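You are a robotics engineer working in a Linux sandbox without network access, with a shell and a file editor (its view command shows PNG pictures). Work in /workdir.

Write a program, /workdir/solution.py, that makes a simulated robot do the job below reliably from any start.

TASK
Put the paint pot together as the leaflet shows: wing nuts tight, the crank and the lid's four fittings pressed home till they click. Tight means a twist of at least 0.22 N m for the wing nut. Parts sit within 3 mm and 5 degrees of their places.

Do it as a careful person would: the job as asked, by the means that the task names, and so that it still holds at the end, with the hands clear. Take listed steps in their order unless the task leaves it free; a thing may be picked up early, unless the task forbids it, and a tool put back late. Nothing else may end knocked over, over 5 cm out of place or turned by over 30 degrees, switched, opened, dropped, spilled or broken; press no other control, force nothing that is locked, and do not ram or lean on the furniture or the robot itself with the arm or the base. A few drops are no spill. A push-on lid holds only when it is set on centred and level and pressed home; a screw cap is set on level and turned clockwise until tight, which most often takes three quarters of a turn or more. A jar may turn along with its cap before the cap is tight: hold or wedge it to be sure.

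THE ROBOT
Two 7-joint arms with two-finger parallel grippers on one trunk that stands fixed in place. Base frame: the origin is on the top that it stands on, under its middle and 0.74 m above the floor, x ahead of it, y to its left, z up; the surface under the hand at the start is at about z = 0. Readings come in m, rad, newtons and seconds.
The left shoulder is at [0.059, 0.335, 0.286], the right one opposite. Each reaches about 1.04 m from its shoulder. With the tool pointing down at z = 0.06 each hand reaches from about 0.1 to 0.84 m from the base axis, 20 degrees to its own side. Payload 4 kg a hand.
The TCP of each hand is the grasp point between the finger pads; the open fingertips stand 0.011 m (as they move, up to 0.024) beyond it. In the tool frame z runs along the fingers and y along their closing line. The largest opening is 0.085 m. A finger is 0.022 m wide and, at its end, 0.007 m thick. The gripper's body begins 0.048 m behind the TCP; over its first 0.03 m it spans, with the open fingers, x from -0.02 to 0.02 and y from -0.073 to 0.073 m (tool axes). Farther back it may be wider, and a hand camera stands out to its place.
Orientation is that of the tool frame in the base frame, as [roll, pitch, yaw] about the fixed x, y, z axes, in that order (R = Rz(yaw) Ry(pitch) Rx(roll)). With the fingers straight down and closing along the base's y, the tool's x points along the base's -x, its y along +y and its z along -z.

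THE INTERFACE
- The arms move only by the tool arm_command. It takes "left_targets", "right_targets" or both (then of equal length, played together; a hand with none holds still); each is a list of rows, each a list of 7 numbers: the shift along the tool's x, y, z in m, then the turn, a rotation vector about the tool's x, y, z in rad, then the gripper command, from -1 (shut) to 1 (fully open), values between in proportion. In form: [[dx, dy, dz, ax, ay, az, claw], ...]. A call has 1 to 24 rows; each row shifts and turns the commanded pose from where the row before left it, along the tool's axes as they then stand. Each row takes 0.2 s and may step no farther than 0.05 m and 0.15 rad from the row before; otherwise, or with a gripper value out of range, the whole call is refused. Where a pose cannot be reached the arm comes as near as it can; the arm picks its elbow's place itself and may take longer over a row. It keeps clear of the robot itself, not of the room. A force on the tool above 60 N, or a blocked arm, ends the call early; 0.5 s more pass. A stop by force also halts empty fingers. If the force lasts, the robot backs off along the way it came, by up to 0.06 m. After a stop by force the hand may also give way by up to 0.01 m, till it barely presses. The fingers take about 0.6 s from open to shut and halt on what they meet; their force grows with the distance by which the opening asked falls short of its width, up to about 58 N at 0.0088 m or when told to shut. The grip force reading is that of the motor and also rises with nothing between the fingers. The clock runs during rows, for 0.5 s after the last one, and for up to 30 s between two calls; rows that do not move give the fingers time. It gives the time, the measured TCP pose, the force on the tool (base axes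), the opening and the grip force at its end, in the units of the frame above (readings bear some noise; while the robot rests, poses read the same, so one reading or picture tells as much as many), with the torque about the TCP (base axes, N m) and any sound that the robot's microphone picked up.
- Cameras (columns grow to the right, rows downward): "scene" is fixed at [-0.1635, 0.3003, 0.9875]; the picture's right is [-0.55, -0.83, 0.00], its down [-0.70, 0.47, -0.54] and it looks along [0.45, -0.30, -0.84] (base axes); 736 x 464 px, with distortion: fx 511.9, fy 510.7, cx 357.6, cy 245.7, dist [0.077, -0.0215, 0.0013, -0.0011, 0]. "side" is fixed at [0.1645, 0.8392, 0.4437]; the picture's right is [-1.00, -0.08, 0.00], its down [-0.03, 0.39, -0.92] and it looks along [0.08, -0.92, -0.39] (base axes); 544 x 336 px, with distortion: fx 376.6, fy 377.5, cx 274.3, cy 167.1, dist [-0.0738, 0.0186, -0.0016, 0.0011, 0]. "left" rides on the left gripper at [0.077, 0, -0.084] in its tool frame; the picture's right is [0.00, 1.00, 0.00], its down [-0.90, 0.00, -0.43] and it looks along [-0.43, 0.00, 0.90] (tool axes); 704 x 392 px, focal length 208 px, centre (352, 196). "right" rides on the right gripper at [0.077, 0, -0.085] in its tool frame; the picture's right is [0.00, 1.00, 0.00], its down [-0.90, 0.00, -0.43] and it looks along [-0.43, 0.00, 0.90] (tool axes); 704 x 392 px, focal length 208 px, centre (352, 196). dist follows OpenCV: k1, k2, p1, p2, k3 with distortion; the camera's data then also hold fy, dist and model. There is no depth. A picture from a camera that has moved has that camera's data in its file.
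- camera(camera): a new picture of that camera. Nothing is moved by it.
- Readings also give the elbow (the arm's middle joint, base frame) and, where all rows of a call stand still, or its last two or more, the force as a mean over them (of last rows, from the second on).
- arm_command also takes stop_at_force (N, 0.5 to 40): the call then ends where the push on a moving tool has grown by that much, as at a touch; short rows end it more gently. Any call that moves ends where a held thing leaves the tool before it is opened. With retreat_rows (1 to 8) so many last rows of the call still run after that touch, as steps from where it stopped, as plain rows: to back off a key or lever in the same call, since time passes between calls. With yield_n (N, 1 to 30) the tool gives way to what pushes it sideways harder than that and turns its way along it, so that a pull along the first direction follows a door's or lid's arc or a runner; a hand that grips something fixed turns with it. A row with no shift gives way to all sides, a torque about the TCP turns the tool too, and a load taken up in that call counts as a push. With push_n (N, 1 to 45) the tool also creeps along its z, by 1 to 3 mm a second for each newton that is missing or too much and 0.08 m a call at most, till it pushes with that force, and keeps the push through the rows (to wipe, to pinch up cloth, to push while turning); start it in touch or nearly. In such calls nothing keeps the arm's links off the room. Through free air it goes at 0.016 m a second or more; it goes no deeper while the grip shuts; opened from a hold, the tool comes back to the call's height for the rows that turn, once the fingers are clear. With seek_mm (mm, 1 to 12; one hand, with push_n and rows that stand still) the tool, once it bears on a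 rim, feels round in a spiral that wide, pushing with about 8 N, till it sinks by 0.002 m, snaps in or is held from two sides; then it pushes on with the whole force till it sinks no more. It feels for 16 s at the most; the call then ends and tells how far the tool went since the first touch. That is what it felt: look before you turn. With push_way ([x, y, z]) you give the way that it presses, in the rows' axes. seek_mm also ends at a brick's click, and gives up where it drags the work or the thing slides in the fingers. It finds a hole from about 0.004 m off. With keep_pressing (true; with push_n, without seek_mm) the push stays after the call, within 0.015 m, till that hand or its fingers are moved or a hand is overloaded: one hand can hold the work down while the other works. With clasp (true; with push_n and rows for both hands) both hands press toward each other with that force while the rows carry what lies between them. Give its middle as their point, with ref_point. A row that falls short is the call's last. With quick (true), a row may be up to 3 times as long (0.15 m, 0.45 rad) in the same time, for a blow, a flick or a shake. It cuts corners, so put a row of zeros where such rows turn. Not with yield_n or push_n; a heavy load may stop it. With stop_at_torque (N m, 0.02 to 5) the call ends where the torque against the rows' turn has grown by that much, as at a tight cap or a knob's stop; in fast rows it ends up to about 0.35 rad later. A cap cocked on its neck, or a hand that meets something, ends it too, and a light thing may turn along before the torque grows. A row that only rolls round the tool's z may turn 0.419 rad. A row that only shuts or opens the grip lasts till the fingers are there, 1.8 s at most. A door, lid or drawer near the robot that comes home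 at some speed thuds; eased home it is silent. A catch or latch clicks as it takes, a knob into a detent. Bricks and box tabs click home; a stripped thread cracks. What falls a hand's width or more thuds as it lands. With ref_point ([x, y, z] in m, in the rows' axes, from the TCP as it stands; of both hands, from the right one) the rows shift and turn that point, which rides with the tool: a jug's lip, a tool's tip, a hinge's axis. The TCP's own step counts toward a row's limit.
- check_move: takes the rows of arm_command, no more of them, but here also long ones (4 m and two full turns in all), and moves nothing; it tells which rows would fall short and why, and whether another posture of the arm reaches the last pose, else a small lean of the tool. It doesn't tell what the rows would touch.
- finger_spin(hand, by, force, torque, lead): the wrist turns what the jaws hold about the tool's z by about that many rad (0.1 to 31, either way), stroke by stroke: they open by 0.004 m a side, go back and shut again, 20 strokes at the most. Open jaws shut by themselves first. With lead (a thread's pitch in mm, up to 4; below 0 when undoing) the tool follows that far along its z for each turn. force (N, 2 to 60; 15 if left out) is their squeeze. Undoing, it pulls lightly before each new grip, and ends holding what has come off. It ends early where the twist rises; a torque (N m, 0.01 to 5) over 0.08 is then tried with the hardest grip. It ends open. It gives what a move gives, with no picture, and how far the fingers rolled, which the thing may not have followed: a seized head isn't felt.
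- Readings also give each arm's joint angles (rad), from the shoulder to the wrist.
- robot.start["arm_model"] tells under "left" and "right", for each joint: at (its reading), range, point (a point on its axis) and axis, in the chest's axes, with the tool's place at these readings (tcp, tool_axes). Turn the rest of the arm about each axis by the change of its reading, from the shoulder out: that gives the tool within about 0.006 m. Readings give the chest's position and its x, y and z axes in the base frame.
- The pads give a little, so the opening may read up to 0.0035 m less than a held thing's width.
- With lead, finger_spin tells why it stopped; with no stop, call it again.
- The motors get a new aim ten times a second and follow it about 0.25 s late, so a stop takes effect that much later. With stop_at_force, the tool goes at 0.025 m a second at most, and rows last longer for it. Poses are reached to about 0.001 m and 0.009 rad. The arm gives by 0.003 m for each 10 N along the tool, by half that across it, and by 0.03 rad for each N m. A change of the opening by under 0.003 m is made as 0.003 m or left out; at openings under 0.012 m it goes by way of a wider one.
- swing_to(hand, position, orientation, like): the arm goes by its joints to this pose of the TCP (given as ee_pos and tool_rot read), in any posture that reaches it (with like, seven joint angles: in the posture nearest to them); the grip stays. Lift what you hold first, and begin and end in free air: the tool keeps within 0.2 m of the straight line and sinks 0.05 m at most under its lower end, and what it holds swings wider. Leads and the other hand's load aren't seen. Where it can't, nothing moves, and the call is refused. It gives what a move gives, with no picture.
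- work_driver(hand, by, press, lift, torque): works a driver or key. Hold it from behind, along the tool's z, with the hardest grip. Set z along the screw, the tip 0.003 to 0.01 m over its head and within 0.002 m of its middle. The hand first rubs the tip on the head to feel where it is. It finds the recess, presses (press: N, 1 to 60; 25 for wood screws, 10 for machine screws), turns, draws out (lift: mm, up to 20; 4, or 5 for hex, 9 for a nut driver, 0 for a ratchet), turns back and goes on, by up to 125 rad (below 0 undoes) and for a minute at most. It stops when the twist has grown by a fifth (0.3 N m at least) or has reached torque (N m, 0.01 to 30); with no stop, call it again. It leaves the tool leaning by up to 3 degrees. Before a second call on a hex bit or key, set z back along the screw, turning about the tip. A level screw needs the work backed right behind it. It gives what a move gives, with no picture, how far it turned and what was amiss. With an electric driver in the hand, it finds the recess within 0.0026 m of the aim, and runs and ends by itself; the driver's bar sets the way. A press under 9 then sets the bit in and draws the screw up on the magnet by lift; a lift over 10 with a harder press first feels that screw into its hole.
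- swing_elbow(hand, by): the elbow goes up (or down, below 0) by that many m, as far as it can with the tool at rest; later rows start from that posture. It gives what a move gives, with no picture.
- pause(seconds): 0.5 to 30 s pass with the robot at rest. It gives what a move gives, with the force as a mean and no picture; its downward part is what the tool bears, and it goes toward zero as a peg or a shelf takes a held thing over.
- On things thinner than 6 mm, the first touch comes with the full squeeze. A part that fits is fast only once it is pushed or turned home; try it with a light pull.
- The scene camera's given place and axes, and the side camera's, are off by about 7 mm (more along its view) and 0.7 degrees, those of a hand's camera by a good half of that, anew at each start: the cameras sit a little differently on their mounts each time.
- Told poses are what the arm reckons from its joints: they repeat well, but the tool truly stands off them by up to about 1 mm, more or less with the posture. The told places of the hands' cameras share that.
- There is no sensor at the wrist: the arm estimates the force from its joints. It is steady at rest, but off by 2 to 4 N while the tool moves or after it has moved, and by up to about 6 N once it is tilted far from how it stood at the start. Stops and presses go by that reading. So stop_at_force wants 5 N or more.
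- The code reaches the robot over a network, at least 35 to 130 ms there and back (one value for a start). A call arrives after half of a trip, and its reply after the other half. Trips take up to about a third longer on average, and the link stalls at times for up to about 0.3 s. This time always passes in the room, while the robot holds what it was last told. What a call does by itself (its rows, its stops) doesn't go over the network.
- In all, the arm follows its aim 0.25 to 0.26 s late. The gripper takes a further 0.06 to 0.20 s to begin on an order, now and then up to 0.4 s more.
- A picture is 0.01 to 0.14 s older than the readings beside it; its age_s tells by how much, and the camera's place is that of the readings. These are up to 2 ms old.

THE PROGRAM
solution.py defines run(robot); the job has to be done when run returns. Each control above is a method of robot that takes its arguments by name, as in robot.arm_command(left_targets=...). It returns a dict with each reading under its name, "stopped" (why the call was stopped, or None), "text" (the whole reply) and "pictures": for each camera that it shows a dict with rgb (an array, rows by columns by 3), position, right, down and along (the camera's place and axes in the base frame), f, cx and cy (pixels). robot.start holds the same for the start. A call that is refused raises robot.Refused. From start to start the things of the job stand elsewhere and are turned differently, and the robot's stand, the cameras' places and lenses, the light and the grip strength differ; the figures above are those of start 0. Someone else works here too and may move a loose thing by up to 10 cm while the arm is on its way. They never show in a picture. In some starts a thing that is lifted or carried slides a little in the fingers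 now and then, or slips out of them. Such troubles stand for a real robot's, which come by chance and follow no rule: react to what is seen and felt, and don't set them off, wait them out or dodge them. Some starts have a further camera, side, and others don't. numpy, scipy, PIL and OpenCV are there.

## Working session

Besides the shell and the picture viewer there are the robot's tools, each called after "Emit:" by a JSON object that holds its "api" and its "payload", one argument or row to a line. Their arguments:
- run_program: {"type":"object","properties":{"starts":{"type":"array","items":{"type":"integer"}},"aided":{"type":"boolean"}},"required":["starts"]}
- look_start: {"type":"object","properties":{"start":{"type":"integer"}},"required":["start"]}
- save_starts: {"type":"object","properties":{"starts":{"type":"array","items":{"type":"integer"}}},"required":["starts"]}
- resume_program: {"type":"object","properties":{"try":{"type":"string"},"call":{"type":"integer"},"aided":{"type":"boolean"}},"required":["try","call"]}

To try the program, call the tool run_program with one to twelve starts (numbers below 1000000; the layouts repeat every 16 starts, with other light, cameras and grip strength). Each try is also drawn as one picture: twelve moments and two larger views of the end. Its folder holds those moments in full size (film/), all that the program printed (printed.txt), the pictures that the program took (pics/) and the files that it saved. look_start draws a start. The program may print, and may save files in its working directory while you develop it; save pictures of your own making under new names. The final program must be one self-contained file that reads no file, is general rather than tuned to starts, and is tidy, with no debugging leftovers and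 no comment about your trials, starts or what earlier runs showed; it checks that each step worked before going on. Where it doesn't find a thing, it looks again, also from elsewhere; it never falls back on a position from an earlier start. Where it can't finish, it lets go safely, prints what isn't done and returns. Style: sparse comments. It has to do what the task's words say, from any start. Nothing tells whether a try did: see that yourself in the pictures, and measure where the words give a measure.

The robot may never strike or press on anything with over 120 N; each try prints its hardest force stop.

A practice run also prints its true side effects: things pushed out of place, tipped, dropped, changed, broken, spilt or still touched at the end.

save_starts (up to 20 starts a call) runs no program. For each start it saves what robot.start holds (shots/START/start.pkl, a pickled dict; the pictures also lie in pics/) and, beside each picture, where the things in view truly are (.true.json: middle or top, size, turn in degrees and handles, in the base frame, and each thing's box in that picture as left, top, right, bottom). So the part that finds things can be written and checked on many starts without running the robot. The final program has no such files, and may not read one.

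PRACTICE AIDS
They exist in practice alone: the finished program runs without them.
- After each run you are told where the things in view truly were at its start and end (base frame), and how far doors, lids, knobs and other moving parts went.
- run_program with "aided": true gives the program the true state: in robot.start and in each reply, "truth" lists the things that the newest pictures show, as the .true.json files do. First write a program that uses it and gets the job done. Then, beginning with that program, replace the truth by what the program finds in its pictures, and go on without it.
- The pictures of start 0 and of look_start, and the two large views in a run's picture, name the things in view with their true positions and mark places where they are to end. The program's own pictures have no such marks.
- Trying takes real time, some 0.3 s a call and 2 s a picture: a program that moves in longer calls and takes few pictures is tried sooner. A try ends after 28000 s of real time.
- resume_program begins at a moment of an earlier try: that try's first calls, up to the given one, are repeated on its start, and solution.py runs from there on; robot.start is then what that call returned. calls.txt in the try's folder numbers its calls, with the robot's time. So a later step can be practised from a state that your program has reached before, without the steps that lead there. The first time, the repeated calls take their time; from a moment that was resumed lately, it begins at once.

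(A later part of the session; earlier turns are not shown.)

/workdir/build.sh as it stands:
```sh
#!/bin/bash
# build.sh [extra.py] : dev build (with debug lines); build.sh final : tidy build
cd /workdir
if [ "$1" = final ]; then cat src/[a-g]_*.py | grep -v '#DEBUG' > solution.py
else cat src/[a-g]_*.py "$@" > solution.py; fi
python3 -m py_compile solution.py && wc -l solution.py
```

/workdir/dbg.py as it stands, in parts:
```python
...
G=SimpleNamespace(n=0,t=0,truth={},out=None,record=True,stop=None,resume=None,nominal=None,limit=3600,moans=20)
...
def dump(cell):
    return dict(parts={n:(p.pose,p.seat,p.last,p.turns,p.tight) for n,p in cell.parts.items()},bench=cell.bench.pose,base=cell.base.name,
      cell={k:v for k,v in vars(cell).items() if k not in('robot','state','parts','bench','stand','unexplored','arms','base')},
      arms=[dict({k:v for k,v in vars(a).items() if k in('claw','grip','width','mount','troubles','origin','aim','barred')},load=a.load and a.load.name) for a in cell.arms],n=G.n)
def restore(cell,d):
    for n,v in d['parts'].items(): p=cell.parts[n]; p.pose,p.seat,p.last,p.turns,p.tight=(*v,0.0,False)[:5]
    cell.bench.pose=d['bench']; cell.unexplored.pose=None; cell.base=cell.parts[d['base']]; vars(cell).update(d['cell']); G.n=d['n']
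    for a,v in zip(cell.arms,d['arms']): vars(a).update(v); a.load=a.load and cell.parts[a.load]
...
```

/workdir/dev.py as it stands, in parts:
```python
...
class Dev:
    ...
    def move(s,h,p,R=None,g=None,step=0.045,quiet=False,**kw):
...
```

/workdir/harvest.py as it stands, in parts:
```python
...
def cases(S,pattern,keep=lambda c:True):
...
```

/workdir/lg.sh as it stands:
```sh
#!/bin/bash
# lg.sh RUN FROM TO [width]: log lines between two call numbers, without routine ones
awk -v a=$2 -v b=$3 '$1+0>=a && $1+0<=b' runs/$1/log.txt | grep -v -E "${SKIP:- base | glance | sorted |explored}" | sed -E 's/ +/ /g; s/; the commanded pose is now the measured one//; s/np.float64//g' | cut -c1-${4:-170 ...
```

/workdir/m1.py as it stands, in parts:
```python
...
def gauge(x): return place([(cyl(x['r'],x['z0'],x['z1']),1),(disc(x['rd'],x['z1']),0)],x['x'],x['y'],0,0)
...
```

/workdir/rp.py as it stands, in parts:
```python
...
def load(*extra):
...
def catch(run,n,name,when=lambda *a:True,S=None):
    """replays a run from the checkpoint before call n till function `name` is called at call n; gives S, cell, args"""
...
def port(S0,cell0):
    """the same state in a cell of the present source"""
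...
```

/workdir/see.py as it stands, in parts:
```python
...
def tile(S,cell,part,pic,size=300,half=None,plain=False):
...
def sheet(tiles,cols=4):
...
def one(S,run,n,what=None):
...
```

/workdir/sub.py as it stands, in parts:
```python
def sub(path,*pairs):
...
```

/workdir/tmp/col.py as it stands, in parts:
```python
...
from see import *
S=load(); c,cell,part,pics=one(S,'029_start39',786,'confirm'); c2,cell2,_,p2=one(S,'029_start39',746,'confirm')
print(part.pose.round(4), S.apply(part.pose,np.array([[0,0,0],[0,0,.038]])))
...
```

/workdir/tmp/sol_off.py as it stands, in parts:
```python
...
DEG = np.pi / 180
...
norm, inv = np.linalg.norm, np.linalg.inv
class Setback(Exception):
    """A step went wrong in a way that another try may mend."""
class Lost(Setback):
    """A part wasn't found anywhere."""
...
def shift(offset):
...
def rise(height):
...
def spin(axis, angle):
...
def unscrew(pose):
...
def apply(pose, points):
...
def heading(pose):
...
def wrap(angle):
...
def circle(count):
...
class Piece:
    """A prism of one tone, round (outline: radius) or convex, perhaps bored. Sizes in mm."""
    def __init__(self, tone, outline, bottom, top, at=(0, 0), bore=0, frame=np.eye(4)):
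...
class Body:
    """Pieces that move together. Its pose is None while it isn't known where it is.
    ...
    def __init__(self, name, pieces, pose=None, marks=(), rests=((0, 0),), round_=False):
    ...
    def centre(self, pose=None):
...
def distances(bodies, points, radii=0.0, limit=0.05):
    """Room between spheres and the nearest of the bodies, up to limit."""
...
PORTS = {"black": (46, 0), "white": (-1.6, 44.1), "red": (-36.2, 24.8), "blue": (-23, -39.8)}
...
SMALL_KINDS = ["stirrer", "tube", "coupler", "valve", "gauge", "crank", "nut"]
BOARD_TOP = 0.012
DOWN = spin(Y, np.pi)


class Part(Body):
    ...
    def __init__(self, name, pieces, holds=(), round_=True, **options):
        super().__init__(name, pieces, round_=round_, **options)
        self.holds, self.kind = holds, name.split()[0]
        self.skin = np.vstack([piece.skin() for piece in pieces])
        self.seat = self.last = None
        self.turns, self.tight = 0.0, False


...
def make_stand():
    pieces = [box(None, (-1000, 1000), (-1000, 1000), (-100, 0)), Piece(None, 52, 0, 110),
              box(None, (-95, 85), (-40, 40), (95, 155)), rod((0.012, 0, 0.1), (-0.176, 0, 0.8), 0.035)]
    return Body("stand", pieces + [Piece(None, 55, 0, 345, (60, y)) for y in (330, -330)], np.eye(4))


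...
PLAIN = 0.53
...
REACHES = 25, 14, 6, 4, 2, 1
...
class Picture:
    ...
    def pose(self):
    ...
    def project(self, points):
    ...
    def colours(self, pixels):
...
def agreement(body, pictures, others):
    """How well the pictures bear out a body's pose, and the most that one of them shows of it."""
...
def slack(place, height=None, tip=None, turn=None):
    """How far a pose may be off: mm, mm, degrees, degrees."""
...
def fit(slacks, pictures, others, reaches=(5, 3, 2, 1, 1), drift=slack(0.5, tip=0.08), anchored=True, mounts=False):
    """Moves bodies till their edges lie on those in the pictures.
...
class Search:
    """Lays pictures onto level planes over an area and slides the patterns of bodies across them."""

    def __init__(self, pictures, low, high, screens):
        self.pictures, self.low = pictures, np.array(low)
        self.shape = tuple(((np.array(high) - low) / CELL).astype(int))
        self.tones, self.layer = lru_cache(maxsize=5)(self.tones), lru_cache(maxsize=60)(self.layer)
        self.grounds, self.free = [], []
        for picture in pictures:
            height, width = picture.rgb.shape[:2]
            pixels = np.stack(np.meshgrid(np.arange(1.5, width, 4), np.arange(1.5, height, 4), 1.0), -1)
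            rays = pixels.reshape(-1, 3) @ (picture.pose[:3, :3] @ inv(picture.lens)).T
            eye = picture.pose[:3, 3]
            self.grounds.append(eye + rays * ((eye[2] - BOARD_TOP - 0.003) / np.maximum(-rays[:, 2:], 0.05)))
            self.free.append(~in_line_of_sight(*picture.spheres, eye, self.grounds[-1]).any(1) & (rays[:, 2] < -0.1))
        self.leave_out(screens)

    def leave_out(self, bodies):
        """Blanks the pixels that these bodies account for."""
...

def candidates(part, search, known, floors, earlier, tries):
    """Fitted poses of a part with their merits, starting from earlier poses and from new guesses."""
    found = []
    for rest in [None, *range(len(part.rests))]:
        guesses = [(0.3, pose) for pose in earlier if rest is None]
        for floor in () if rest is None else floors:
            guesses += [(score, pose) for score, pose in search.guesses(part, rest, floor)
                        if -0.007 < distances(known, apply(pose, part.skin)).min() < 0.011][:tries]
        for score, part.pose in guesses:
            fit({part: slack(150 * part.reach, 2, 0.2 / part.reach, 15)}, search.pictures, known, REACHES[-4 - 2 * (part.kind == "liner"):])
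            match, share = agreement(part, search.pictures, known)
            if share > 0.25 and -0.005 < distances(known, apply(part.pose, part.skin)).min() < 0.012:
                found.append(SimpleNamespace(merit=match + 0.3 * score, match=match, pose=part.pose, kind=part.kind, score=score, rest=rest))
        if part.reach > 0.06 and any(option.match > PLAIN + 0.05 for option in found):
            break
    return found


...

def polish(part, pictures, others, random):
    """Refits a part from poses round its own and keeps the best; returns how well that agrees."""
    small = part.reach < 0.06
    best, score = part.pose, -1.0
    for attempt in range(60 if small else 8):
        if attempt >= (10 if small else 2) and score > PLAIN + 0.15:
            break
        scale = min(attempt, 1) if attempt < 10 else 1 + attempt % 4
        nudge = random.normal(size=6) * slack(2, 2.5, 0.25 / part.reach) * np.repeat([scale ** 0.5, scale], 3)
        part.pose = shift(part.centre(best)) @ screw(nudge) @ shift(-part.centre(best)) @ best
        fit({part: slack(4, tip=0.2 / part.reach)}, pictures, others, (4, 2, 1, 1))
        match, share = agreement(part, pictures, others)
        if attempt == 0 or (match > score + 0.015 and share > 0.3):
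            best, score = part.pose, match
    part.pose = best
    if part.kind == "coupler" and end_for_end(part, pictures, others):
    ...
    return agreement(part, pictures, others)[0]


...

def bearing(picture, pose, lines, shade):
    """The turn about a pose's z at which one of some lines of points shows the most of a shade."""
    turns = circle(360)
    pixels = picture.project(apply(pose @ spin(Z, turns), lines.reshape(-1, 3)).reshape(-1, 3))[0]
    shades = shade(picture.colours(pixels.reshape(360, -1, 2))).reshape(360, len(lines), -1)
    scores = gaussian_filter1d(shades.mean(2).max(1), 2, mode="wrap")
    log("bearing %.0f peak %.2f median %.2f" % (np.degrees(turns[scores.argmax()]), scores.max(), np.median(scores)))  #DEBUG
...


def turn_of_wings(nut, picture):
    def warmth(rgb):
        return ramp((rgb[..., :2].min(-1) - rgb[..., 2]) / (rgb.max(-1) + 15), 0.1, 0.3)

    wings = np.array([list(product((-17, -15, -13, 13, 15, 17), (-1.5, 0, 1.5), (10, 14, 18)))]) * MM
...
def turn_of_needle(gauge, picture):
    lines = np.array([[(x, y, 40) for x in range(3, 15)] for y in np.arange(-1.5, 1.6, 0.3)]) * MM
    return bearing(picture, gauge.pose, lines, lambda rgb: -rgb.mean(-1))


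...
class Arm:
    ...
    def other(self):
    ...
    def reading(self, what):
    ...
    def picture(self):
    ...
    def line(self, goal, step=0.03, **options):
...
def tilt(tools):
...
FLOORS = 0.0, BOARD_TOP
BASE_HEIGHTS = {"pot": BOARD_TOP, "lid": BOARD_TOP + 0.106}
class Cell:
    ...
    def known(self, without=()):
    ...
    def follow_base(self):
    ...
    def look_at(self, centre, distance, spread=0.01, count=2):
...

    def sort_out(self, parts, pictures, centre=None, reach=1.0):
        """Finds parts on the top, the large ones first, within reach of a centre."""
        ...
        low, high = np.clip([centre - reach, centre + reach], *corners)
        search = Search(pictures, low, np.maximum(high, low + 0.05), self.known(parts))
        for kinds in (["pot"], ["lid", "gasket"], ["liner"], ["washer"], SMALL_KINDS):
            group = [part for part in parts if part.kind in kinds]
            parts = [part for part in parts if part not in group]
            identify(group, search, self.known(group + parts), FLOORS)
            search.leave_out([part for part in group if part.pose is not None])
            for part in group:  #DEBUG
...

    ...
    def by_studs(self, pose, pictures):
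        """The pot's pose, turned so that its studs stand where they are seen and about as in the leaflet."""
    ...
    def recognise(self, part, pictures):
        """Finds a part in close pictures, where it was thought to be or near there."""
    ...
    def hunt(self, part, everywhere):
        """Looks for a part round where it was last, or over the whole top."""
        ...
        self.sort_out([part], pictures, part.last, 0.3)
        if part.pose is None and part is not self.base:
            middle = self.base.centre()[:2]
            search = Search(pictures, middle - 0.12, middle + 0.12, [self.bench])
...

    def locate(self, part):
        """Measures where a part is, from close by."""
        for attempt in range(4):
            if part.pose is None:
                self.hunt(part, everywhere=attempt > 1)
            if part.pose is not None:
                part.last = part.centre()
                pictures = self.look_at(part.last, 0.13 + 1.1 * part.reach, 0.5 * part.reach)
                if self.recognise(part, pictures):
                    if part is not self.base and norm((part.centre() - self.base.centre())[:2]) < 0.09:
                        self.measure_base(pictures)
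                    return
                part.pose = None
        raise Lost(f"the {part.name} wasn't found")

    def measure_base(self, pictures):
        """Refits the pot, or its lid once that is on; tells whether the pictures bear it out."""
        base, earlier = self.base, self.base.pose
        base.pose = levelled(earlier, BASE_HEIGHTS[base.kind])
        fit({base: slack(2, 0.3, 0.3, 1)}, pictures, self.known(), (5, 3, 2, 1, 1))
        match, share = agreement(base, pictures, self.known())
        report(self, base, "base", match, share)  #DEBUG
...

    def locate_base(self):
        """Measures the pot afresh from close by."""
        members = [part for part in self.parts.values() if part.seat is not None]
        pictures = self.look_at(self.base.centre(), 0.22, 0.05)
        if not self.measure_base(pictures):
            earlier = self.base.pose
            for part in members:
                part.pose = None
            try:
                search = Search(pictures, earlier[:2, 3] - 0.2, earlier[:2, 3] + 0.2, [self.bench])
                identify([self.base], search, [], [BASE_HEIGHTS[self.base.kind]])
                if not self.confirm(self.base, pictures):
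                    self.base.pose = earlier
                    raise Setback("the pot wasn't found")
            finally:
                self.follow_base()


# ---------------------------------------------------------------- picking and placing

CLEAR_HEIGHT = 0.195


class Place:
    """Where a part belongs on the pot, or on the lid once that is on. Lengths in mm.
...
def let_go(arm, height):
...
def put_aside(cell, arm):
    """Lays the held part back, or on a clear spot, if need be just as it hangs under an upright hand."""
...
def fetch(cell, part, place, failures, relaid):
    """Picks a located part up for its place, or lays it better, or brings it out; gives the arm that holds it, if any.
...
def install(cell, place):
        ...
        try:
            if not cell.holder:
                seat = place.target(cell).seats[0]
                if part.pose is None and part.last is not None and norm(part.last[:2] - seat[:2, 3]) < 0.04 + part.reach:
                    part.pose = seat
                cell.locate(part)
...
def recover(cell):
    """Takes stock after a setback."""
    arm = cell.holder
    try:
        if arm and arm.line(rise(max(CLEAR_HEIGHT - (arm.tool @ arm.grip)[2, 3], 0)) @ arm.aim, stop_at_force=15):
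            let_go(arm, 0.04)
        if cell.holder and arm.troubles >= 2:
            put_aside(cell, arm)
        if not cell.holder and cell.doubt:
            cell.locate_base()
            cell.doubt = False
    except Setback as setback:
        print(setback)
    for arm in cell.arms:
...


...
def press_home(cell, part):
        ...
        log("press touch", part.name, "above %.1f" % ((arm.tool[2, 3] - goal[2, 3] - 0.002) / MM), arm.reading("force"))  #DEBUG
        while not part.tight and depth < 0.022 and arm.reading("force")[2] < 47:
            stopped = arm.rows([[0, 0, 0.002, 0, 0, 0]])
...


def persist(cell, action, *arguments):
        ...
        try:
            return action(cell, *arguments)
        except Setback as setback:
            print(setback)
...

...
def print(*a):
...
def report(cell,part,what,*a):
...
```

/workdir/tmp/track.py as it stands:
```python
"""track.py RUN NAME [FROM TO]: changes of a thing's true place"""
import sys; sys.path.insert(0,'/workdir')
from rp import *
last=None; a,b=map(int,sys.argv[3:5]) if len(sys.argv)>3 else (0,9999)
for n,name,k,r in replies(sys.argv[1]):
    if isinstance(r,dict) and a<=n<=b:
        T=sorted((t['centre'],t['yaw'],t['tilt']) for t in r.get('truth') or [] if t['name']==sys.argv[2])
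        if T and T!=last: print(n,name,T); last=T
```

View /workdir/tmp/v.png

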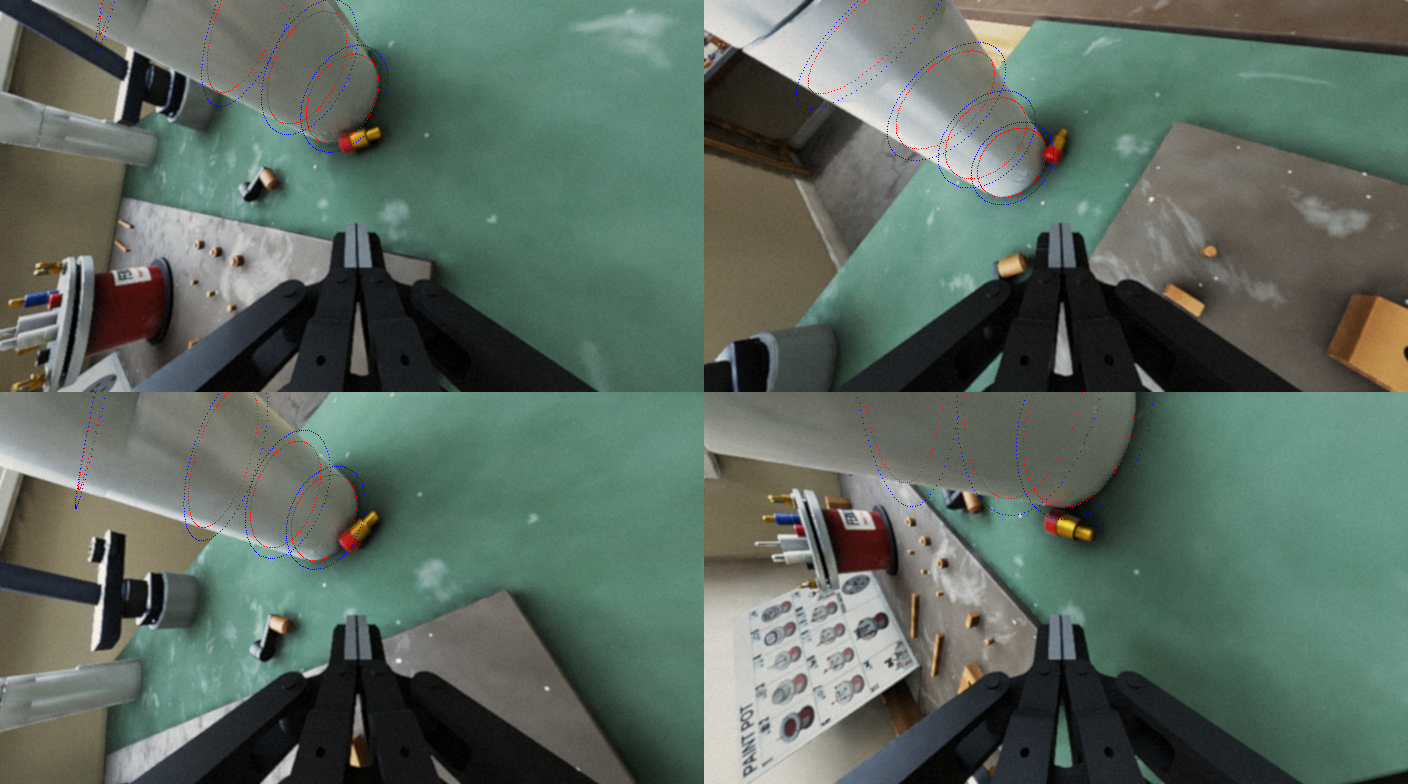

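```bash
cd /workdir; ls runs/029_start38 runs/029_start38/film | head -40; cat runs/029_start38/printed.txt; ls tmp | tr '\n' ' '; ./lg.sh 029_start38 1005 1150 170
```

```text
runs/029_start38:
calls.txt
cases.pk
checks.pk
film
film.png
log.txt
pics
printed.txt
replies.pk
solution.py

runs/029_start38/film:
00_0s.png
01_81s.png
02_157s.png
03_232s.png
04_371s.png
05_517s.png
06_813s.png
07_1149s.png
08_1440s.png
09_1705s.png
10_2099s.png
11_2366s.png
495 nut 2: the nut 2 slipped out of the fingers
588 nut 3: the fingers missed the nut 3
607 nut 3: the nut 3 slipped out of the fingers
1025 the gauge isn't seen well
1045 the gauge isn't seen well
steps done 16 t 2365.7 cpu 239
a.png a.txt b.png b.txt cam0.pkl col.py dry.py e1.py e2.py e3.py exp_base.py held.py m.png m0.png m1.png m2.png m3.png mounts.pkl o1 o2 off.py opt.py picks.py plan_all.py q.py raw.py setup.py sh.py slips.py sol_off.py sv16.pkl sv17.pkl sv18.pkl sv19.pkl sv21.pkl sv23.pkl sv25.pkl sv26.pkl sv27.pkl sv28.pkl sv31.pkl t.py t1.py t2.py t3.py t4.py t5.py t6.py track.py v.png v.py v2.py 1010 2174 228 bearing 218 peak -220.38 median -230.95
1010 2174 228 wings gauge [ 0.416 -0.093 0.143] -142.0 heading -6 [-92.0] err [ 0.2 1.1 -0.2] tilt 0/0
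1015 2183 228 bearing 138 peak -191.55 median -252.85
1015 2183 228 wings gauge [ 0.417 -0.093 0.143] 138.0 heading 132 [-92.0] err [ 0.6 1.1 -0.1] tilt 0/0
1020 2191 229 bearing 201 peak -230.76 median -240.52
1020 2191 229 wings gauge [ 0.416 -0.093 0.143] -159.0 heading -27 [-92.0] err [ 0.2 0.9 -0.2] tilt 0/0
1025 2199 229 bearing 159 peak -189.88 median -251.91
1025 2199 229 wings gauge [ 0.417 -0.093 0.143] 159.0 heading 132 [-92.0] err [ 0.6 1.1 -0. ] tilt 0/0
1025 2199 229 !! the gauge isn't seen well
1025 2199 229 == CHECK point gauge 1
1030 2207 229 bearing 223 peak -239.08 median -249.30
1030 2207 229 wings gauge [ 0.416 -0.093 0.143] -137.0 heading -5 [-92.0] err [ 0.2 0.8 -0.2] tilt 0/0
1035 2215 229 bearing 137 peak -191.77 median -252.67
1035 2215 229 wings gauge [ 0.416 -0.093 0.143] 137.0 heading 132 [-92.0] err [ 0.4 1. -0.1] tilt 0/0
1040 2223 230 bearing 223 peak -229.78 median -241.68
1040 2223 230 wings gauge [ 0.416 -0.093 0.143] -137.0 heading -5 [-92.0] err [ 0.1 0.7 -0.3] tilt 0/0
1045 2232 230 bearing 137 peak -197.48 median -253.45
1045 2232 230 wings gauge [ 0.417 -0.093 0.143] 137.0 heading 132 [-92.0] err [ 0.6 0.8 -0.1] tilt 0/0
1045 2232 230 !! the gauge isn't seen well
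1045 2232 230 == CHECK point gauge 2
1050 2240 230 bearing 0 peak -240.25 median -252.32
1050 2240 230 wings gauge [ 0.416 -0.093 0.143] 0.0 heading 132 [-92.0] err [-0.2 0.8 -0.3] tilt 0/0
1062 2250 230 bearing 1 peak -203.59 median -227.17
1062 2250 230 wings gauge [ 0.416 -0.094 0.143] 1.0 heading 137 [-87.0] err [-0.3 0.4 -0.3] tilt 0/0
1062 2250 230 == CHECK press_home gauge 0
1067 2256 230 press touch gauge above 0.2 [ 0.6 -1.4 2.3]
1072 2260 230 >> arm_command ['heard: snap'] 
1072 2260 230 pressed gauge True 0.01 above -1.2 [-2.4 2.4 14.8]
1074 2262 230 == CHECK crank 0
1081 2272 234 confirm crank [0.234 0.228 0.022] 0.72 [[0.73, 0.81], [0.72, 0.8]] err [1. 0.3 0.7] tilt 90/90
1081 2272 234 holds crank aside 364.9 high -142.2 lean 89.9
1081 2272 235 pick crank right cost 4.8 tilts [45. 45.] open 32 touch False
1086 2292 235 hover crank [0.234 0.229 0.022] 0.81 0.68 err [0.6 0.5 0.7] tilt 90/90
1090 2297 235 gripped crank gap 16.0 of 16.0
1099 2316 237 held crank [ 0.357 -0.106 0.23 ] 0.78 [[0.74, 0.74], [0.82, 0.58]] slid [-0.7 -1.3 0.9 -0. -0. 0.2] err [0.9 0.4 0.9] tilt 0/0
1103 2320 237 held crank [ 0.358 -0.106 0.204] 0.78 [[0.74, 0.74], [0.83, 0.58]] slid [ 0.2 -0.7 -0.3 0. -0.2 0.1] err [0.3 0.8 1. ] tilt 0/1
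1106 2321 238 held crank [ 0.36 -0.107 0.204] 0.79 [[0.74, 0.75], [0.83, 0.59]] slid [-0.3 0.2 -0.1 0.1 -0.1 0. ] err [0.6 0.5 1. ] tilt 0/1
1108 2324 238 lowered crank above 3.1 [ 0.6 -2.6 0.8] True
1114 2328 238 sits crank [ 0.359 -0.107 0.188] 0.83 err [ 0.6 0.6 -0.6] tilt 2/0
1114 2328 238 holds crank aside 0.9 high 1.9 lean 1.4
1114 2328 238 == CHECK point crank 0
1120 2337 239 wings crank [ 0.359 -0.107 0.188] 0.14 heading -132 [-132.0] err [ 0.8 0.5 -0.8] tilt 0/0
1131 2348 239 wings crank [ 0.37 -0.112 0.188] -0.03 heading -89 [-88.0] err [ 0.5 1. -0.8] tilt 0/0
1131 2348 239 == CHECK press_home crank 0
1136 2354 239 press touch crank above -0.3 [-3.1 -0.2 2.5]
1144 2360 239 >> arm_command ['heard: snap'] 
1144 2360 239 pressed crank True 0.02 above -1.6 [-5.4 3.1 24.6]
1146 2362 239 == CHECK end
```

```bash
cd /workdir; cat > tmp/dial.py <<'E'
import sys; sys.path.insert(0,'/workdir')
from see import *
S=load(); T=[]
for c,cell,part,pics in cases(S,sys.argv[1],lambda c:c['what']=='wings' and c['name']=='gauge'):
    im=tile(S,cell,part,pics[0],175,half=30,plain=True); cv2.putText(im,'%s:%d'%(c['run'][-2:],c['n']),(2,12),0,0.4,(255,0,0),1); T.append(im)
sheet(T,8)
E
python3 tmp/dial.py '029_*'; for r in 34 35 37 38 41 43 44; do echo $r $(python3 tmp/track.py 029_start$r 'pot lid' 300 3000 | tail -1) $(python3 tmp/track.py 029_start$r 'pressure gauge' 300 3000 | tail -1) $(python3 tmp/track.py 029_start$r 'stirrer crank' 300 3000 | tail -1); done
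```

```text
34 300 pause [([0.371, -0.046, 0.136], -90.0, 0)] 856 arm_command [([0.417, -0.046, 0.142], -90.0, 0)] 923 arm_command [([0.371, -0.063, 0.188], -90.0, 0)]
35 300 camera [([0.32, -0.144, 0.136], -90.0, 0)] 934 arm_command [([0.366, -0.144, 0.142], -90.0, 0)] 1026 arm_command [([0.32, -0.162, 0.188], -90.0, 0)]
37 300 arm_command [([0.321, -0.146, 0.136], -90.0, 0)] 953 arm_command [([0.367, -0.146, 0.142], -89.0, 0)] 1005 arm_command [([0.321, -0.164, 0.188], -90.0, 0)]
38 300 swing_to [([0.37, -0.095, 0.136], -89.0, 0)] 1072 arm_command [([0.416, -0.094, 0.142], -87.0, 0)] 1145 arm_command [([0.37, -0.113, 0.188], -88.0, 0)]
41 605 finger_spin [([0.323, -0.094, 0.136], -91.0, 0)] 945 arm_command [([0.369, -0.094, 0.142], -89.0, 0)] 1036 arm_command [([0.323, -0.11, 0.188], -90.0, 0)]
43 300 camera [([0.37, -0.145, 0.136], -89.0, 0)] 977 arm_command [([0.416, -0.144, 0.142], -90.0, 0)] 1051 arm_command [([0.371, -0.163, 0.188], -90.0, 0)]
44 300 swing_to [([0.37, -0.045, 0.136], -91.0, 0)] 996 arm_command [([0.416, -0.046, 0.142], -91.0, 0)] 997 arm_command [([0.37, -0.062, 0.188], -91.0, 0)]
```

View /workdir/tmp/v.png

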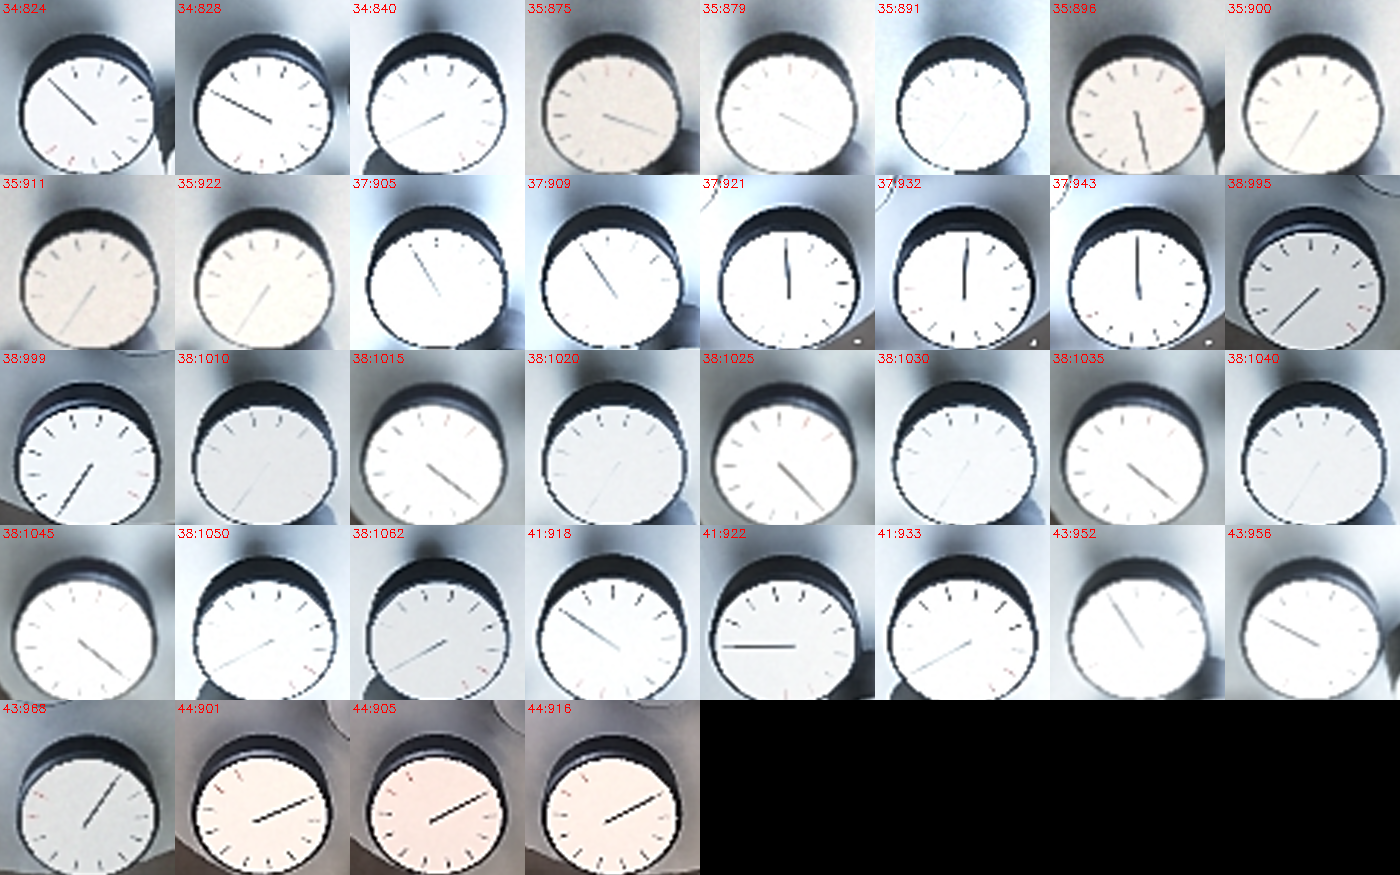

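```bash
cd /workdir; cat > tmp/dial2.py <<'E'
import sys; sys.path.insert(0,'/workdir')
from see import *
S=load(); S.log=lambda *a:0
from scipy.ndimage import gaussian_filter1d
MM=.001
def new(gauge,picture,lo,hi,stat):
    lines=np.array([[(x,y,40) for x in np.arange(lo,hi)] for y in np.arange(-1.5,1.6,0.3)])*MM
    turns=S.circle(360)
    px=picture.project(S.apply(gauge.pose@S.spin(2,turns),lines.reshape(-1,3)).reshape(-1,3))[0]
    sh=-picture.colours(px.reshape(360,-1,2)).mean(-1).reshape(360,len(lines),-1)
    sc=gaussian_filter1d(stat(sh,2).max(1),2,mode='wrap')
    return S.wrap(turns[sc.argmax()]),sc.max()-np.median(sc)
rows=[]
for c,cell,part,pics in cases(S,'02[789]_*',lambda c:c['what']=='wings' and c['name']=='gauge'):
    true=np.radians(c['truth']['gauge'][0]['yaw']+225); h=S.heading(part.pose)
    e=lambda t:int(round(np.degrees(S.wrap(h+t-true))))
    r=[e(S.turn_of_needle(part,pics[0]))]
    for a in ((3,13,np.mean),(3,15,np.median),(3,13,np.median),(2,15,lambda s,a:np.quantile(s,.3,a))):
        t,k=new(part,pics[0],*a); r+=[e(t)]
    rows.append(r); print(c['run'][-2:],c['n'],r,round(k,1),end=' | ')
rows=np.array(rows); print(); print([(np.abs(r)>10).sum() for r in rows.T],[np.round([r[np.abs(r)<10].mean(),r[np.abs(r)<10].std()],2) for r in rows.T])
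E
python3 tmp/dial2.py
```

```text
34 824 [-1, -1, 0, -1, 0] 88.2 | 34 828 [-1, -1, 0, -1, 0] 97.7 | 34 840 [0, 0, -1, -1, -1] 9.1 | 35 875 [-1, -1, 0, -1, 0] 18.4 | 35 879 [0, -1, 0, -2, 0] 4.1 | 35 891 [-162, 1, 0, 2, 0] 2.6 | 35 896 [0, 0, 0, 0, 1] 87.0 | 35 900 [0, 0, -1, -1, 0] 12.1 | 35 911 [0, 0, 0, 1, 0] 13.2 | 35 922 [-1, -1, 0, -1, 0] 12.5 | 37 905 [-1, 0, 0, 0, 0] 37.4 | 37 909 [-1, 0, -2, -1, -1] 70.1 | 37 921 [4, 4, 4, 5, 4] 118.9 | 37 932 [-1, 1, 2, 3, -1] 126.3 | 37 943 [-2, -2, -2, -2, -2] 147.8 | 38 995 [0, 0, 0, 1, 0] 80.4 | 38 999 [1, 0, 1, 0, 1] 111.0 | 38 1010 [-139, -1, 0, -3, -1] 3.4 | 38 1015 [-1, -1, -1, 0, -1] 57.5 | 38 1020 [-160, 0, -2, 1, 1] 1.7 | 38 1025 [-1, -1, -1, -2, 0] 56.5 | 38 1030 [-138, 1, 0, 4, -1] 1.7 | 38 1035 [-1, -1, -1, -1, 0] 55.0 | 38 1040 [-138, -2, -2, -1, 0] 3.1 | 38 1045 [-1, -1, -2, 0, -1] 49.4 | 38 1050 [-1, 0, -4, -1, -1] 9.5 | 38 1062 [-1, -1, 0, 1, 0] 20.2 | 41 918 [-1, -1, 0, 0, -1] 62.0 | 41 922 [0, 0, 0, 0, 0] 124.5 | 41 933 [0, 0, 1, 0, 0] 18.1 | 43 952 [0, 0, 2, 2, 1] 37.0 | 43 956 [0, -1, 1, 0, 0] 49.3 | 43 968 [0, 0, 0, 1, -1] 98.4 | 44 901 [0, 0, 0, -1, 1] 125.4 | 44 905 [0, 0, 0, 1, 0] 119.3 | 44 916 [1, 1, 2, 2, 0] 125.7 | 
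[np.int64(5), np.int64(0), np.int64(0), np.int64(0), np.int64(0)] [array([-0.32,  1.03]), array([-0.25,  1.04]), array([-0.17,  1.4 ]), array([0.11, 1.66]), array([-0.08,  0.98])]
```

```bash
cd /workdir; cat sub.py; cat > tmp/e1.py <<'E'
import sys; sys.path.insert(0,'/workdir')
from sub import sub
sub('b_mod', '''    return Body("stand", pieces + [Piece(None, 55, 0, 345, (60, y)) for y in (330, -330)], np.eye(4))''',
'''    for y in (330, -330):
        pieces += [Piece(None, 46.5, 0, 200, (60, y)), Piece(None, 55, 200, 345, (60, y))]
    return Body("stand", pieces, np.eye(4))''')
sub('c_vis',
'''def bearing(picture, pose, lines, shade):
    """The turn about a pose's z at which one of some lines of points shows the most of a shade."""''',
'''def bearing(picture, pose, lines, merit):
    """The turn about a pose's z at which the colours along one of some lines of points have the most merit."""''',
'''    shades = shade(picture.colours(pixels.reshape(360, -1, 2))).reshape(360, len(lines), -1)
    scores = gaussian_filter1d(shades.mean(2).max(1), 2, mode="wrap")''',
'''    colours = picture.colours(pixels.reshape(360, -1, 2)).reshape(360, *lines.shape)
    scores = gaussian_filter1d(merit(colours).max(1), 2, mode="wrap")''',
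'''(rgb.max(-1) + 15), 0.1, 0.3)
''','''(rgb.max(-1) + 15), 0.1, 0.3).mean(-1)
''',
'''for x in range(3, 15)]''','''for x in range(2, 15)]''',
'''lambda rgb: -rgb.mean(-1))''','''lambda rgb: -np.quantile(rgb.mean(-1), 0.7, axis=-1))''',
'''    def __init__(self, pictures, low, high, screens):
        self.pictures, self.low = pictures, np.array(low)''',
'''    def __init__(self, pictures, low, high, screens, floors=(0.0, BOARD_TOP), bonus=0.0):
        self.pictures, self.low, self.floors, self.bonus = pictures, np.array(low), floors, bonus''',
('def candidates(','def polish('),
'''def candidates(part, search, known, earlier, tries):
    """Fitted poses of a part with their merits, starting from earlier poses and from new guesses."""
    found, reaches = [], REACHES if part.kind == "liner" else REACHES[2:]
    for rest in [None, *range(len(part.rests))]:
        guesses = [(0.3, pose) for pose in earlier if rest is None]
        for floor in () if rest is None else search.floors:
            guesses += [(score, pose) for score, pose in search.guesses(part, rest, floor)
                        if -0.007 < distances(known, apply(pose, part.skin)).min() < 0.011][:tries]
        for score, part.pose in guesses:
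            fit({part: slack(150 * part.reach, 2, 0.2 / part.reach, 15)}, search.pictures, known, reaches)
            match, share = agreement(part, search.pictures, known)
            if match > 0.35 and share > 0.25 and -0.005 < distances(known, apply(part.pose, part.skin)).min() < 0.012:
                misled = sum(norm(spot - part.centre()) < 0.025 for spot in part.false_leads)
                merit = match + 0.3 * score + search.bonus * (match > PLAIN) - 0.1 * misled
                found.append(SimpleNamespace(merit=merit, match=match, pose=part.pose, kind=part.kind))
        if part.reach > 0.06 and any(option.match > PLAIN + 0.05 for option in found):
            break
    return found


def identify(parts, searches, known):
    """Gives each of the parts the pose that the pictures bear out best, or None."""
    options = []
    for kind in dict.fromkeys(part.kind for part in parts):
        alike = [part for part in parts if part.kind == kind]
        earlier = [part.pose for part in alike if part.pose is not None]
        for search in searches:
            options += candidates(alike[0], search, known, earlier, 1 + len(alike) + 3 * (kind in ("liner", "crank")))
            earlier = []
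    left, settled = list(parts), [body for body in known if getattr(body, "kind", None) == "nut"]
    for option in sorted(options, key=lambda option: -option.merit):
        for part in [part for part in left if part.kind == option.kind][:1]:
            if distances(settled, apply(option.pose, part.skin)).min() > -0.002 and all(
                    norm(other.centre() - part.centre(option.pose)) > 0.01 for other in settled):
                part.pose = option.pose
                part.option = option  #DEBUG
                settled.append(part)
                left.remove(part)
    for part in left:
        part.pose = None
    return options  #DEBUG


''')
sub('b_mod','''        self.turns, self.tight = 0.0, False''','''        self.turns, self.tight, self.false_leads = 0.0, False, []''')
sub('e_cell',
'''        search = Search(pictures, low, np.maximum(high, low + 0.05), self.known(parts))
''','''        searches = [Search(pictures, low, np.maximum(high, low + 0.05), self.known(parts))]
        if self.base in self.known(parts) and norm(self.base.centre()[:2] - centre) < reach + 0.06:
            searches.append(self.search_on_base(pictures))
''',
'''            identify(group, search, self.known(group + parts), FLOORS)
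            search.leave_out(''','''            identify(group, searches, self.known(group + parts))
            searches[0].leave_out(''',
'''    def sort_out(self''','''    def search_on_base(self, pictures):
        """A search for what has fallen into the pot or onto it."""
        middle = self.base.centre()[:2]
        fitted = [part for part in self.parts.values() if part.seat is not None and part.kind in SMALL_KINDS[2:]]
        floors = self.base.pose[2, 3] + np.array([0.1, 0.106, 0.012] if self.base.kind == "pot" else [0.006])
        return Search(pictures, middle - 0.12, middle + 0.12, fitted, floors, bonus=0.15)

    def sort_out(self''',
('''        if part.pose is None and part is not self.base:
            middle''','''    def measure_base'''),
'''
    def locate(self, part):
        """Measures where a part is, from close by."""
        if part.pose is not None:
            part.last = part.centre()
        for attempt in range(5):
            if part.pose is None:
                self.hunt(part, everywhere=attempt > 2)
            if part.pose is not None:
                lead = part.centre()
                pictures = self.look_at(lead, 0.13 + 1.1 * part.reach, 0.5 * part.reach)
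                if self.recognise(part, pictures):
                    part.last = part.centre()
                    if part is not self.base and norm((part.last - self.base.centre())[:2]) < 0.09:
                        self.measure_base(pictures)
                    return
                part.false_leads.append(lead)
                part.pose = None
        raise Lost(f"the {part.name} wasn't found")

''',
('''    def locate_base''',None),
'''    def locate_base(self):
        """Measures the pot afresh from close by, also if it has been pushed or turned."""
        base, earlier = self.base, self.base.pose
        pictures = self.look_at(base.centre(), 0.22, 0.05)
        search = Search(pictures, earlier[:2, 3] - 0.2, earlier[:2, 3] + 0.2, [self.bench])
        guesses = search.guesses(base, 0, BASE_HEIGHTS[base.kind], heading(earlier) + np.arange(-45, 46, 5) * DEG)
        best, score = earlier, 0.0
        for base.pose in [earlier] + [pose for _, pose in guesses[:3]]:
            for reaches in (REACHES[1:], REACHES[3:]):
                self.follow_base()
                fit({base: slack(8, 0.3, 0.3, 6)}, pictures, self.known(), reaches)
            if base.kind == "pot":
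                base.pose = self.by_studs(base.pose, pictures)
            self.follow_base()
            match = agreement(base, pictures, self.known())[0]
            report(self, base, "relocate", match, np.degrees(heading(base.pose)))  #DEBUG
            if match > score + 0.02:
                best, score = base.pose, match
        base.pose = best if score > 0.42 else earlier
        if not self.measure_base(pictures):
            raise Setback("the pot wasn't found")
''')
sub('f_hand',
'''            if not cell.holder:
                seat =''','''            if not cell.holder:
                if cell.doubt:
                    cell.locate_base()
                seat =''',
('''    arm = cell.holder
    try:''',None),
'''    arm = cell.holder
    try:
        if arm and arm.line(rise(max(CLEAR_HEIGHT - (arm.tool @ arm.grip)[2, 3], 0)) @ arm.aim, stop_at_force=15):
            let_go(arm, 0.04)
        if cell.holder and arm.troubles >= 2:
            put_aside(cell, arm)
    except Setback as setback:
        print(setback)
    for arm in cell.arms:
        arm.troubles = arm.troubles + 1 if arm.load else 0
''')
sub('g_job',
'''        try:
            return action(cell, *arguments)''','''        try:
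            if cell.doubt:
                cell.locate_base()
            return action(cell, *arguments)''',
'''depth < 0.022 and arm.reading("force")[2] < 47''','''depth < 0.05 and arm.reading("force")[2] < 49''')
E
python3 tmp/e1.py; grep -n "FLOORS" src/*.py; grep -n "identify\|candidates" src/*.py tmp/*.py | grep -v sol_off | cut -c1-120
```

```text
def sub(path,*pairs):
    path='/workdir/'+path if '/' in path or path=='dbg.py' else __import__('glob').glob('/workdir/src/%s*'%path)[0]
    s=open(path).read()
    for a,b in zip(pairs[::2],pairs[1::2]):
        if isinstance(a,tuple):
            i=s.index(a[0]); j=s.index(a[1],i) if a[1] else len(s); s=s[:i]+b+s[j:]; continue
        assert s.count(a)==1,(path,a,s.count(a))
        s=s.replace(a,b)
    open(path,'w').write(s)
src/e_cell.py:7:FLOORS = 0.0, BOARD_TOP
src/e_cell.py:193:        lay_down(part, pictures, known, FLOORS + (HOLDERS.get(part.name, (0, 0, 0))[2] * MM,))
src/c_vision.py:313:def candidates(part, search, known, earlier, tries):
src/c_vision.py:333:def identify(parts, searches, known):
src/c_vision.py:340:            options += candidates(alike[0], search, known, earlier, 1 + len(alike) + 3 * (kind in ("
src/e_cell.py:133:            identify(group, searches, self.known(group + parts))
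tmp/e1.py:25:('def candidates(','def polish('),
tmp/e1.py:26:'''def candidates(part, search, known, earlier, tries):
tmp/e1.py:46:def identify(parts, searches, known):
tmp/e1.py:53:            options += candidates(alike[0], search, known, earlier, 1 + len(alike) + 3 * (kind in ("liner",
tmp/e1.py:77:'''            identify(group, search, self.known(group + parts), FLOORS)
tmp/e1.py:78:            search.leave_out(''','''            identify(group, searches, self.known(group + parts))
```

```bash
cd /workdir; python3 - <<'E'
from sub import sub
sub('e_cell','FLOORS = 0.0, BOARD_TOP\n','')
sub('b_mod','BOARD_TOP = 0.012\n','BOARD_TOP = 0.012\nFLOORS = 0.0, BOARD_TOP\n')
sub('c_vis','floors=(0.0, BOARD_TOP)','floors=FLOORS')
sub('dbg.py','(p.pose,p.seat,p.last,p.turns,p.tight) for','(p.pose,p.seat,p.last,p.turns,p.tight,list(p.false_leads)) for',
'p.pose,p.seat,p.last,p.turns,p.tight=(*v,0.0,False)[:5]','p.pose,p.seat,p.last,p.turns,p.tight,p.false_leads=(*v,[])[:6]')
E
cat >> rp.py <<'E'
def port_pics(S,cell,P):
    out=[]
    for p in P:
        q=S.Picture.__new__(S.Picture); vars(q).update(vars(p)); q.arm=cell.arms[p.arm.name=='right']; out.append(q)
    return out
E
cat > tmp/t.py <<'E'
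import sys,time; sys.path.insert(0,'/workdir')
from see import *
for n in (564,621,746):
    S0,c0,a=catch('029_start32',n,'Cell.measure_base'); S,cell=port(S0,c0); P=port_pics(S,cell,a[1])
    cell.look_at=lambda *a,**k:P
    t=time.time(); cell.locate_base(); print(time.time()-t)
    for dx,dy,dt in((.07,0,0),(-.05,.06,25),(.02,-.09,-28)):
        true=cell.base.pose; cell.base.pose=S.shift([dx,dy,0])@true@S.spin(2,np.radians(dt)); cell.follow_base(); S.G.out=open(os.devnull,'w')
        cell.locate_base(); S.G.out=sys.stdout; print(S.unscrew(S.inv(true)@cell.base.pose).round(4))
S=load()
for run,n in (('029_start46',411),):
    c,cell,part,pics=one(S,run,n,'confirm')
    part.pose=cell.base.pose@S.shift([-.076,0,.017]); t=time.time(); print(cell.recognise(part,pics),time.time()-t)
    sheet([tile(S,cell,part,p,half=80) for p in pics])
E
python3 tmp/t.py
```

```text
 564     0    4 relocate lid [ 0.364 -0.147  0.135] 0.8 8.01 err [ 0.1  0.2 -0.5] tilt 0/0
 564     0    4 relocate lid [ 0.364 -0.147  0.136] 0.8 8.14 err [ 0.1  0.2 -0.4] tilt 0/0
 564     0    4 relocate lid [ 0.335 -0.17   0.136] 0.25 -41.11 err [-28.6 -23.   -0. ] tilt 0/0
 564     0    4 relocate lid [ 0.377 -0.173  0.136] 0.23 45.35 err [ 13.2 -26.4   0.2] tilt 0/0
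 564     0    4 base lid [ 0.364 -0.147  0.136] 0.77 0.96 err [ 0.1  0.2 -0.3] tilt 0/0
1.4134101867675781
[ 0.     -0.      0.     -0.0001  0.0001  0.0005]
[ 0.     -0.     -0.      0.      0.     -0.0001]
[-0.      0.      0.     -0.0001  0.0001 -0.0009]
 621     0   13 relocate lid [ 0.363 -0.148  0.135] 0.82 8.18 err [-0.6 -0.5 -0.9] tilt 0/0
 621     0   14 relocate lid [ 0.364 -0.147  0.135] 0.81 8.19 err [-0.5 -0.4 -0.6] tilt 0/0
 621     0   14 relocate lid [ 0.377 -0.174  0.136] 0.25 45.91 err [ 13.5 -26.8   0.2] tilt 0/0
 621     0   14 relocate lid [ 0.344 -0.168  0.136] 0.24 -30.43 err [-20.4 -20.6  -0. ] tilt 0/0
 621     0   14 base lid [ 0.364 -0.147  0.136] 0.78 0.96 err [-0.4 -0.3 -0.5] tilt 0/0
1.6455438137054443
[-0.     -0.      0.     -0.0006  0.0003 -0.0003]
[ 0.0001  0.      0.      0.0004 -0.0009  0.0007]
[-0.      0.     -0.      0.0002  0.0004 -0.0004]Traceback (most recent call last):
  File "/workdir/tmp/t.py", line 4, in <module>
    S0,c0,a=catch('029_start32',n,'Cell.measure_base'); S,cell=port(S0,c0); P=port_pics(S,cell,a[1])
            ~~~~~^^^^^^^^^^^^^^^^^^^^^^^^^^^^^^^^^^^^^
  File "/workdir/rp.py", line 77, in catch
    try: S.work(cell)
         ~~~~~~^^^^^^
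  File "/workdir/runs/029_start32/solution.py", line 2092, in work
    steps[cell.done][1](cell)
    ~~~~~~~~~~~~~~~~~~~^^^^^^
  File "/workdir/runs/029_start32/solution.py", line 2058, in put_on_nut
    persist(cell, turn_nut, put_in(cell, place), 5)
                            ~~~~~~^^^^^^^^^^^^^
  File "/workdir/runs/029_start32/solution.py", line 2046, in put_in
    install(cell, place)
    ~~~~~~~^^^^^^^^^^^^^
  File "/workdir/runs/029_start32/solution.py", line 1841, in install
    relaid = fetch(cell, part, place, failures, relaid) is None
             ~~~~~^^^^^^^^^^^^^^^^^^^^^^^^^^^^^^^^^^^^^
  File "/workdir/runs/029_start32/solution.py", line 1710, in fetch
    return pick(cell, part, move) if move and stubborn < 4 else bring_out(cell, part)
           ~~~~^^^^^^^^^^^^^^^^^^
  File "/workdir/runs/029_start32/solution.py", line 1569, in pick
    close_on(arm, part, move, leeway)
    ~~~~~~~~^^^^^^^^^^^^^^^^^^^^^^^^^
  File "/workdir/runs/029_start32/solution.py", line 2148, in close_on
    G.nominal=inv(move.grasp); return old(arm,part,move,leeway)
                                      ~~~^^^^^^^^^^^^^^^^^^^^^^
  File "/workdir/runs/029_start32/solution.py", line 1535, in close_on
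    arm.settle(near)
    ~~~~~~~~~~^^^^^^
  File "/workdir/runs/029_start32/solution.py", line 1123, in settle
    stopped = self.line(goal, **options)
  File "/workdir/runs/029_start32/solution.py", line 1118, in line
    return self.rows([unscrew(inv(a) @ b) for a, b in zip(path, path[1:])], **options)
           ~~~~~~~~~^^^^^^^^^^^^^^^^^^^^^^^^^^^^^^^^^^^^^^^^^^^^^^^^^^^^^^^^^^^^^^^^^^
  File "/workdir/runs/029_start32/solution.py", line 1110, in rows
    stopped = self.order("arm_command", aim, **{f"{self.name}_targets": batch}, **options)
  File "/workdir/runs/029_start32/solution.py", line 1031, in order
    state = self.cell.state = getattr(self.cell.robot, control)(**arguments)
                              ~~~~~~~~~~~~~~~~~~~~~~~~~~~~~~~~~^^^^^^^^^^^^^
  File "/workdir/runs/029_start32/solution.py", line 2165, in call
    try: r=getattr(s.r,name)(**k)
           ~~~~~~~~~~~~~~~~~^^^^^
  File "/workdir/rp.py", line 38, in call
    if nm!=name or set(k)!=set(kk): raise End('diverged at %d: %s %s vs recorded %s %s'%(n,name,list(k),nm,list(kk)))
                                    ^^^^^^^^^^^^^^^^^^^^^^^^^^^^^^^^^^^^^^^^^^^^^^^^^^^^^^^^^^^^^^^^^^^^^^^^^^^^^^^^^
rp.End: diverged at 735: arm_command ['left_targets'] vs recorded arm_command ['left_targets', 'stop_at_force']
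```

```bash
cd /workdir; cat > tmp/t.py <<'E'
import sys,time; sys.path.insert(0,'/workdir')
from see import *
S=load(); T=[]
for run,n in (('029_start46',411),('029_start32',490)):
    c,cell,part,pics=one(S,run,n,'confirm')
    if '32' in run: S.G.out=open(os.devnull,'w'); cell.look_at=lambda *a,**k:pics; part.pose=None; cell.locate_base(); S.G.out=sys.stdout
    part.pose=cell.base.pose@S.shift([-.076,0,.017]); t=time.time(); print(cell.recognise(part,pics),time.time()-t)
    T+=[tile(S,cell,part,p,half=50) for p in pics]
c,cell,part,pics=one(S,'029_start39',753,'confirm');print(cell.recognise(part,pics))
place=S.Place("valve", (*S.PORTS["red"], 4), 12)
S.pick=lambda cell,part,move,leeway=0:print('PICK',move.arm.name,move.cost,np.degrees(S.tilt(move.path[0])),move.width,move.opening) or 1/0
try: S.fetch(cell,part,place,0,False)
except Exception as e: print(repr(e))
sheet(T)
E
python3 tmp/t.py
```

```text
 411     0    1 turn nut 1 120 max 0.21 median 0.15
 411     0    3 sorted nut 1 [ 0.259 -0.107  0.13 ] 0.8 err [ 1.   0.3 -1.4] tilt 117/116
 411     0    4 confirm nut 1 [ 0.259 -0.107  0.129] 0.78 [[0.83, 0.78], [0.74, 0.78]] err [ 1.   0.3 -1.5] tilt 117/116
True 2.612420082092285
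 490     0    6 turn nut 1 350 max 0.62 median 0.45
 490     0    8 sorted nut 1 [ 0.289 -0.156  0.138] 0.59 err [ 0.7  1.3 -8.5] tilt 6/0
 490     0    9 confirm nut 1 [ 0.289 -0.155  0.146] 0.78 [[0.85, 0.86], [0.7, 0.7]] err [ 0.5  1.7 -0.2] tilt 4/0
True 2.8269946575164795
 753     0   10 sorted valve [0.108 0.369 0.008] 0.75 err [-0.7  1.2  0.2] tilt 87/87
 753     0   11 confirm valve [0.109 0.369 0.008] 0.72 [[0.71, 0.87], [0.84, 0.78]] err [-0.4  0.9 -0.1] tilt 86/87
True
PICK left 4.227493575206609 45.00000000000003 0.03870078009323078 0.05470078009323078
ZeroDivisionError('division by zero')
```

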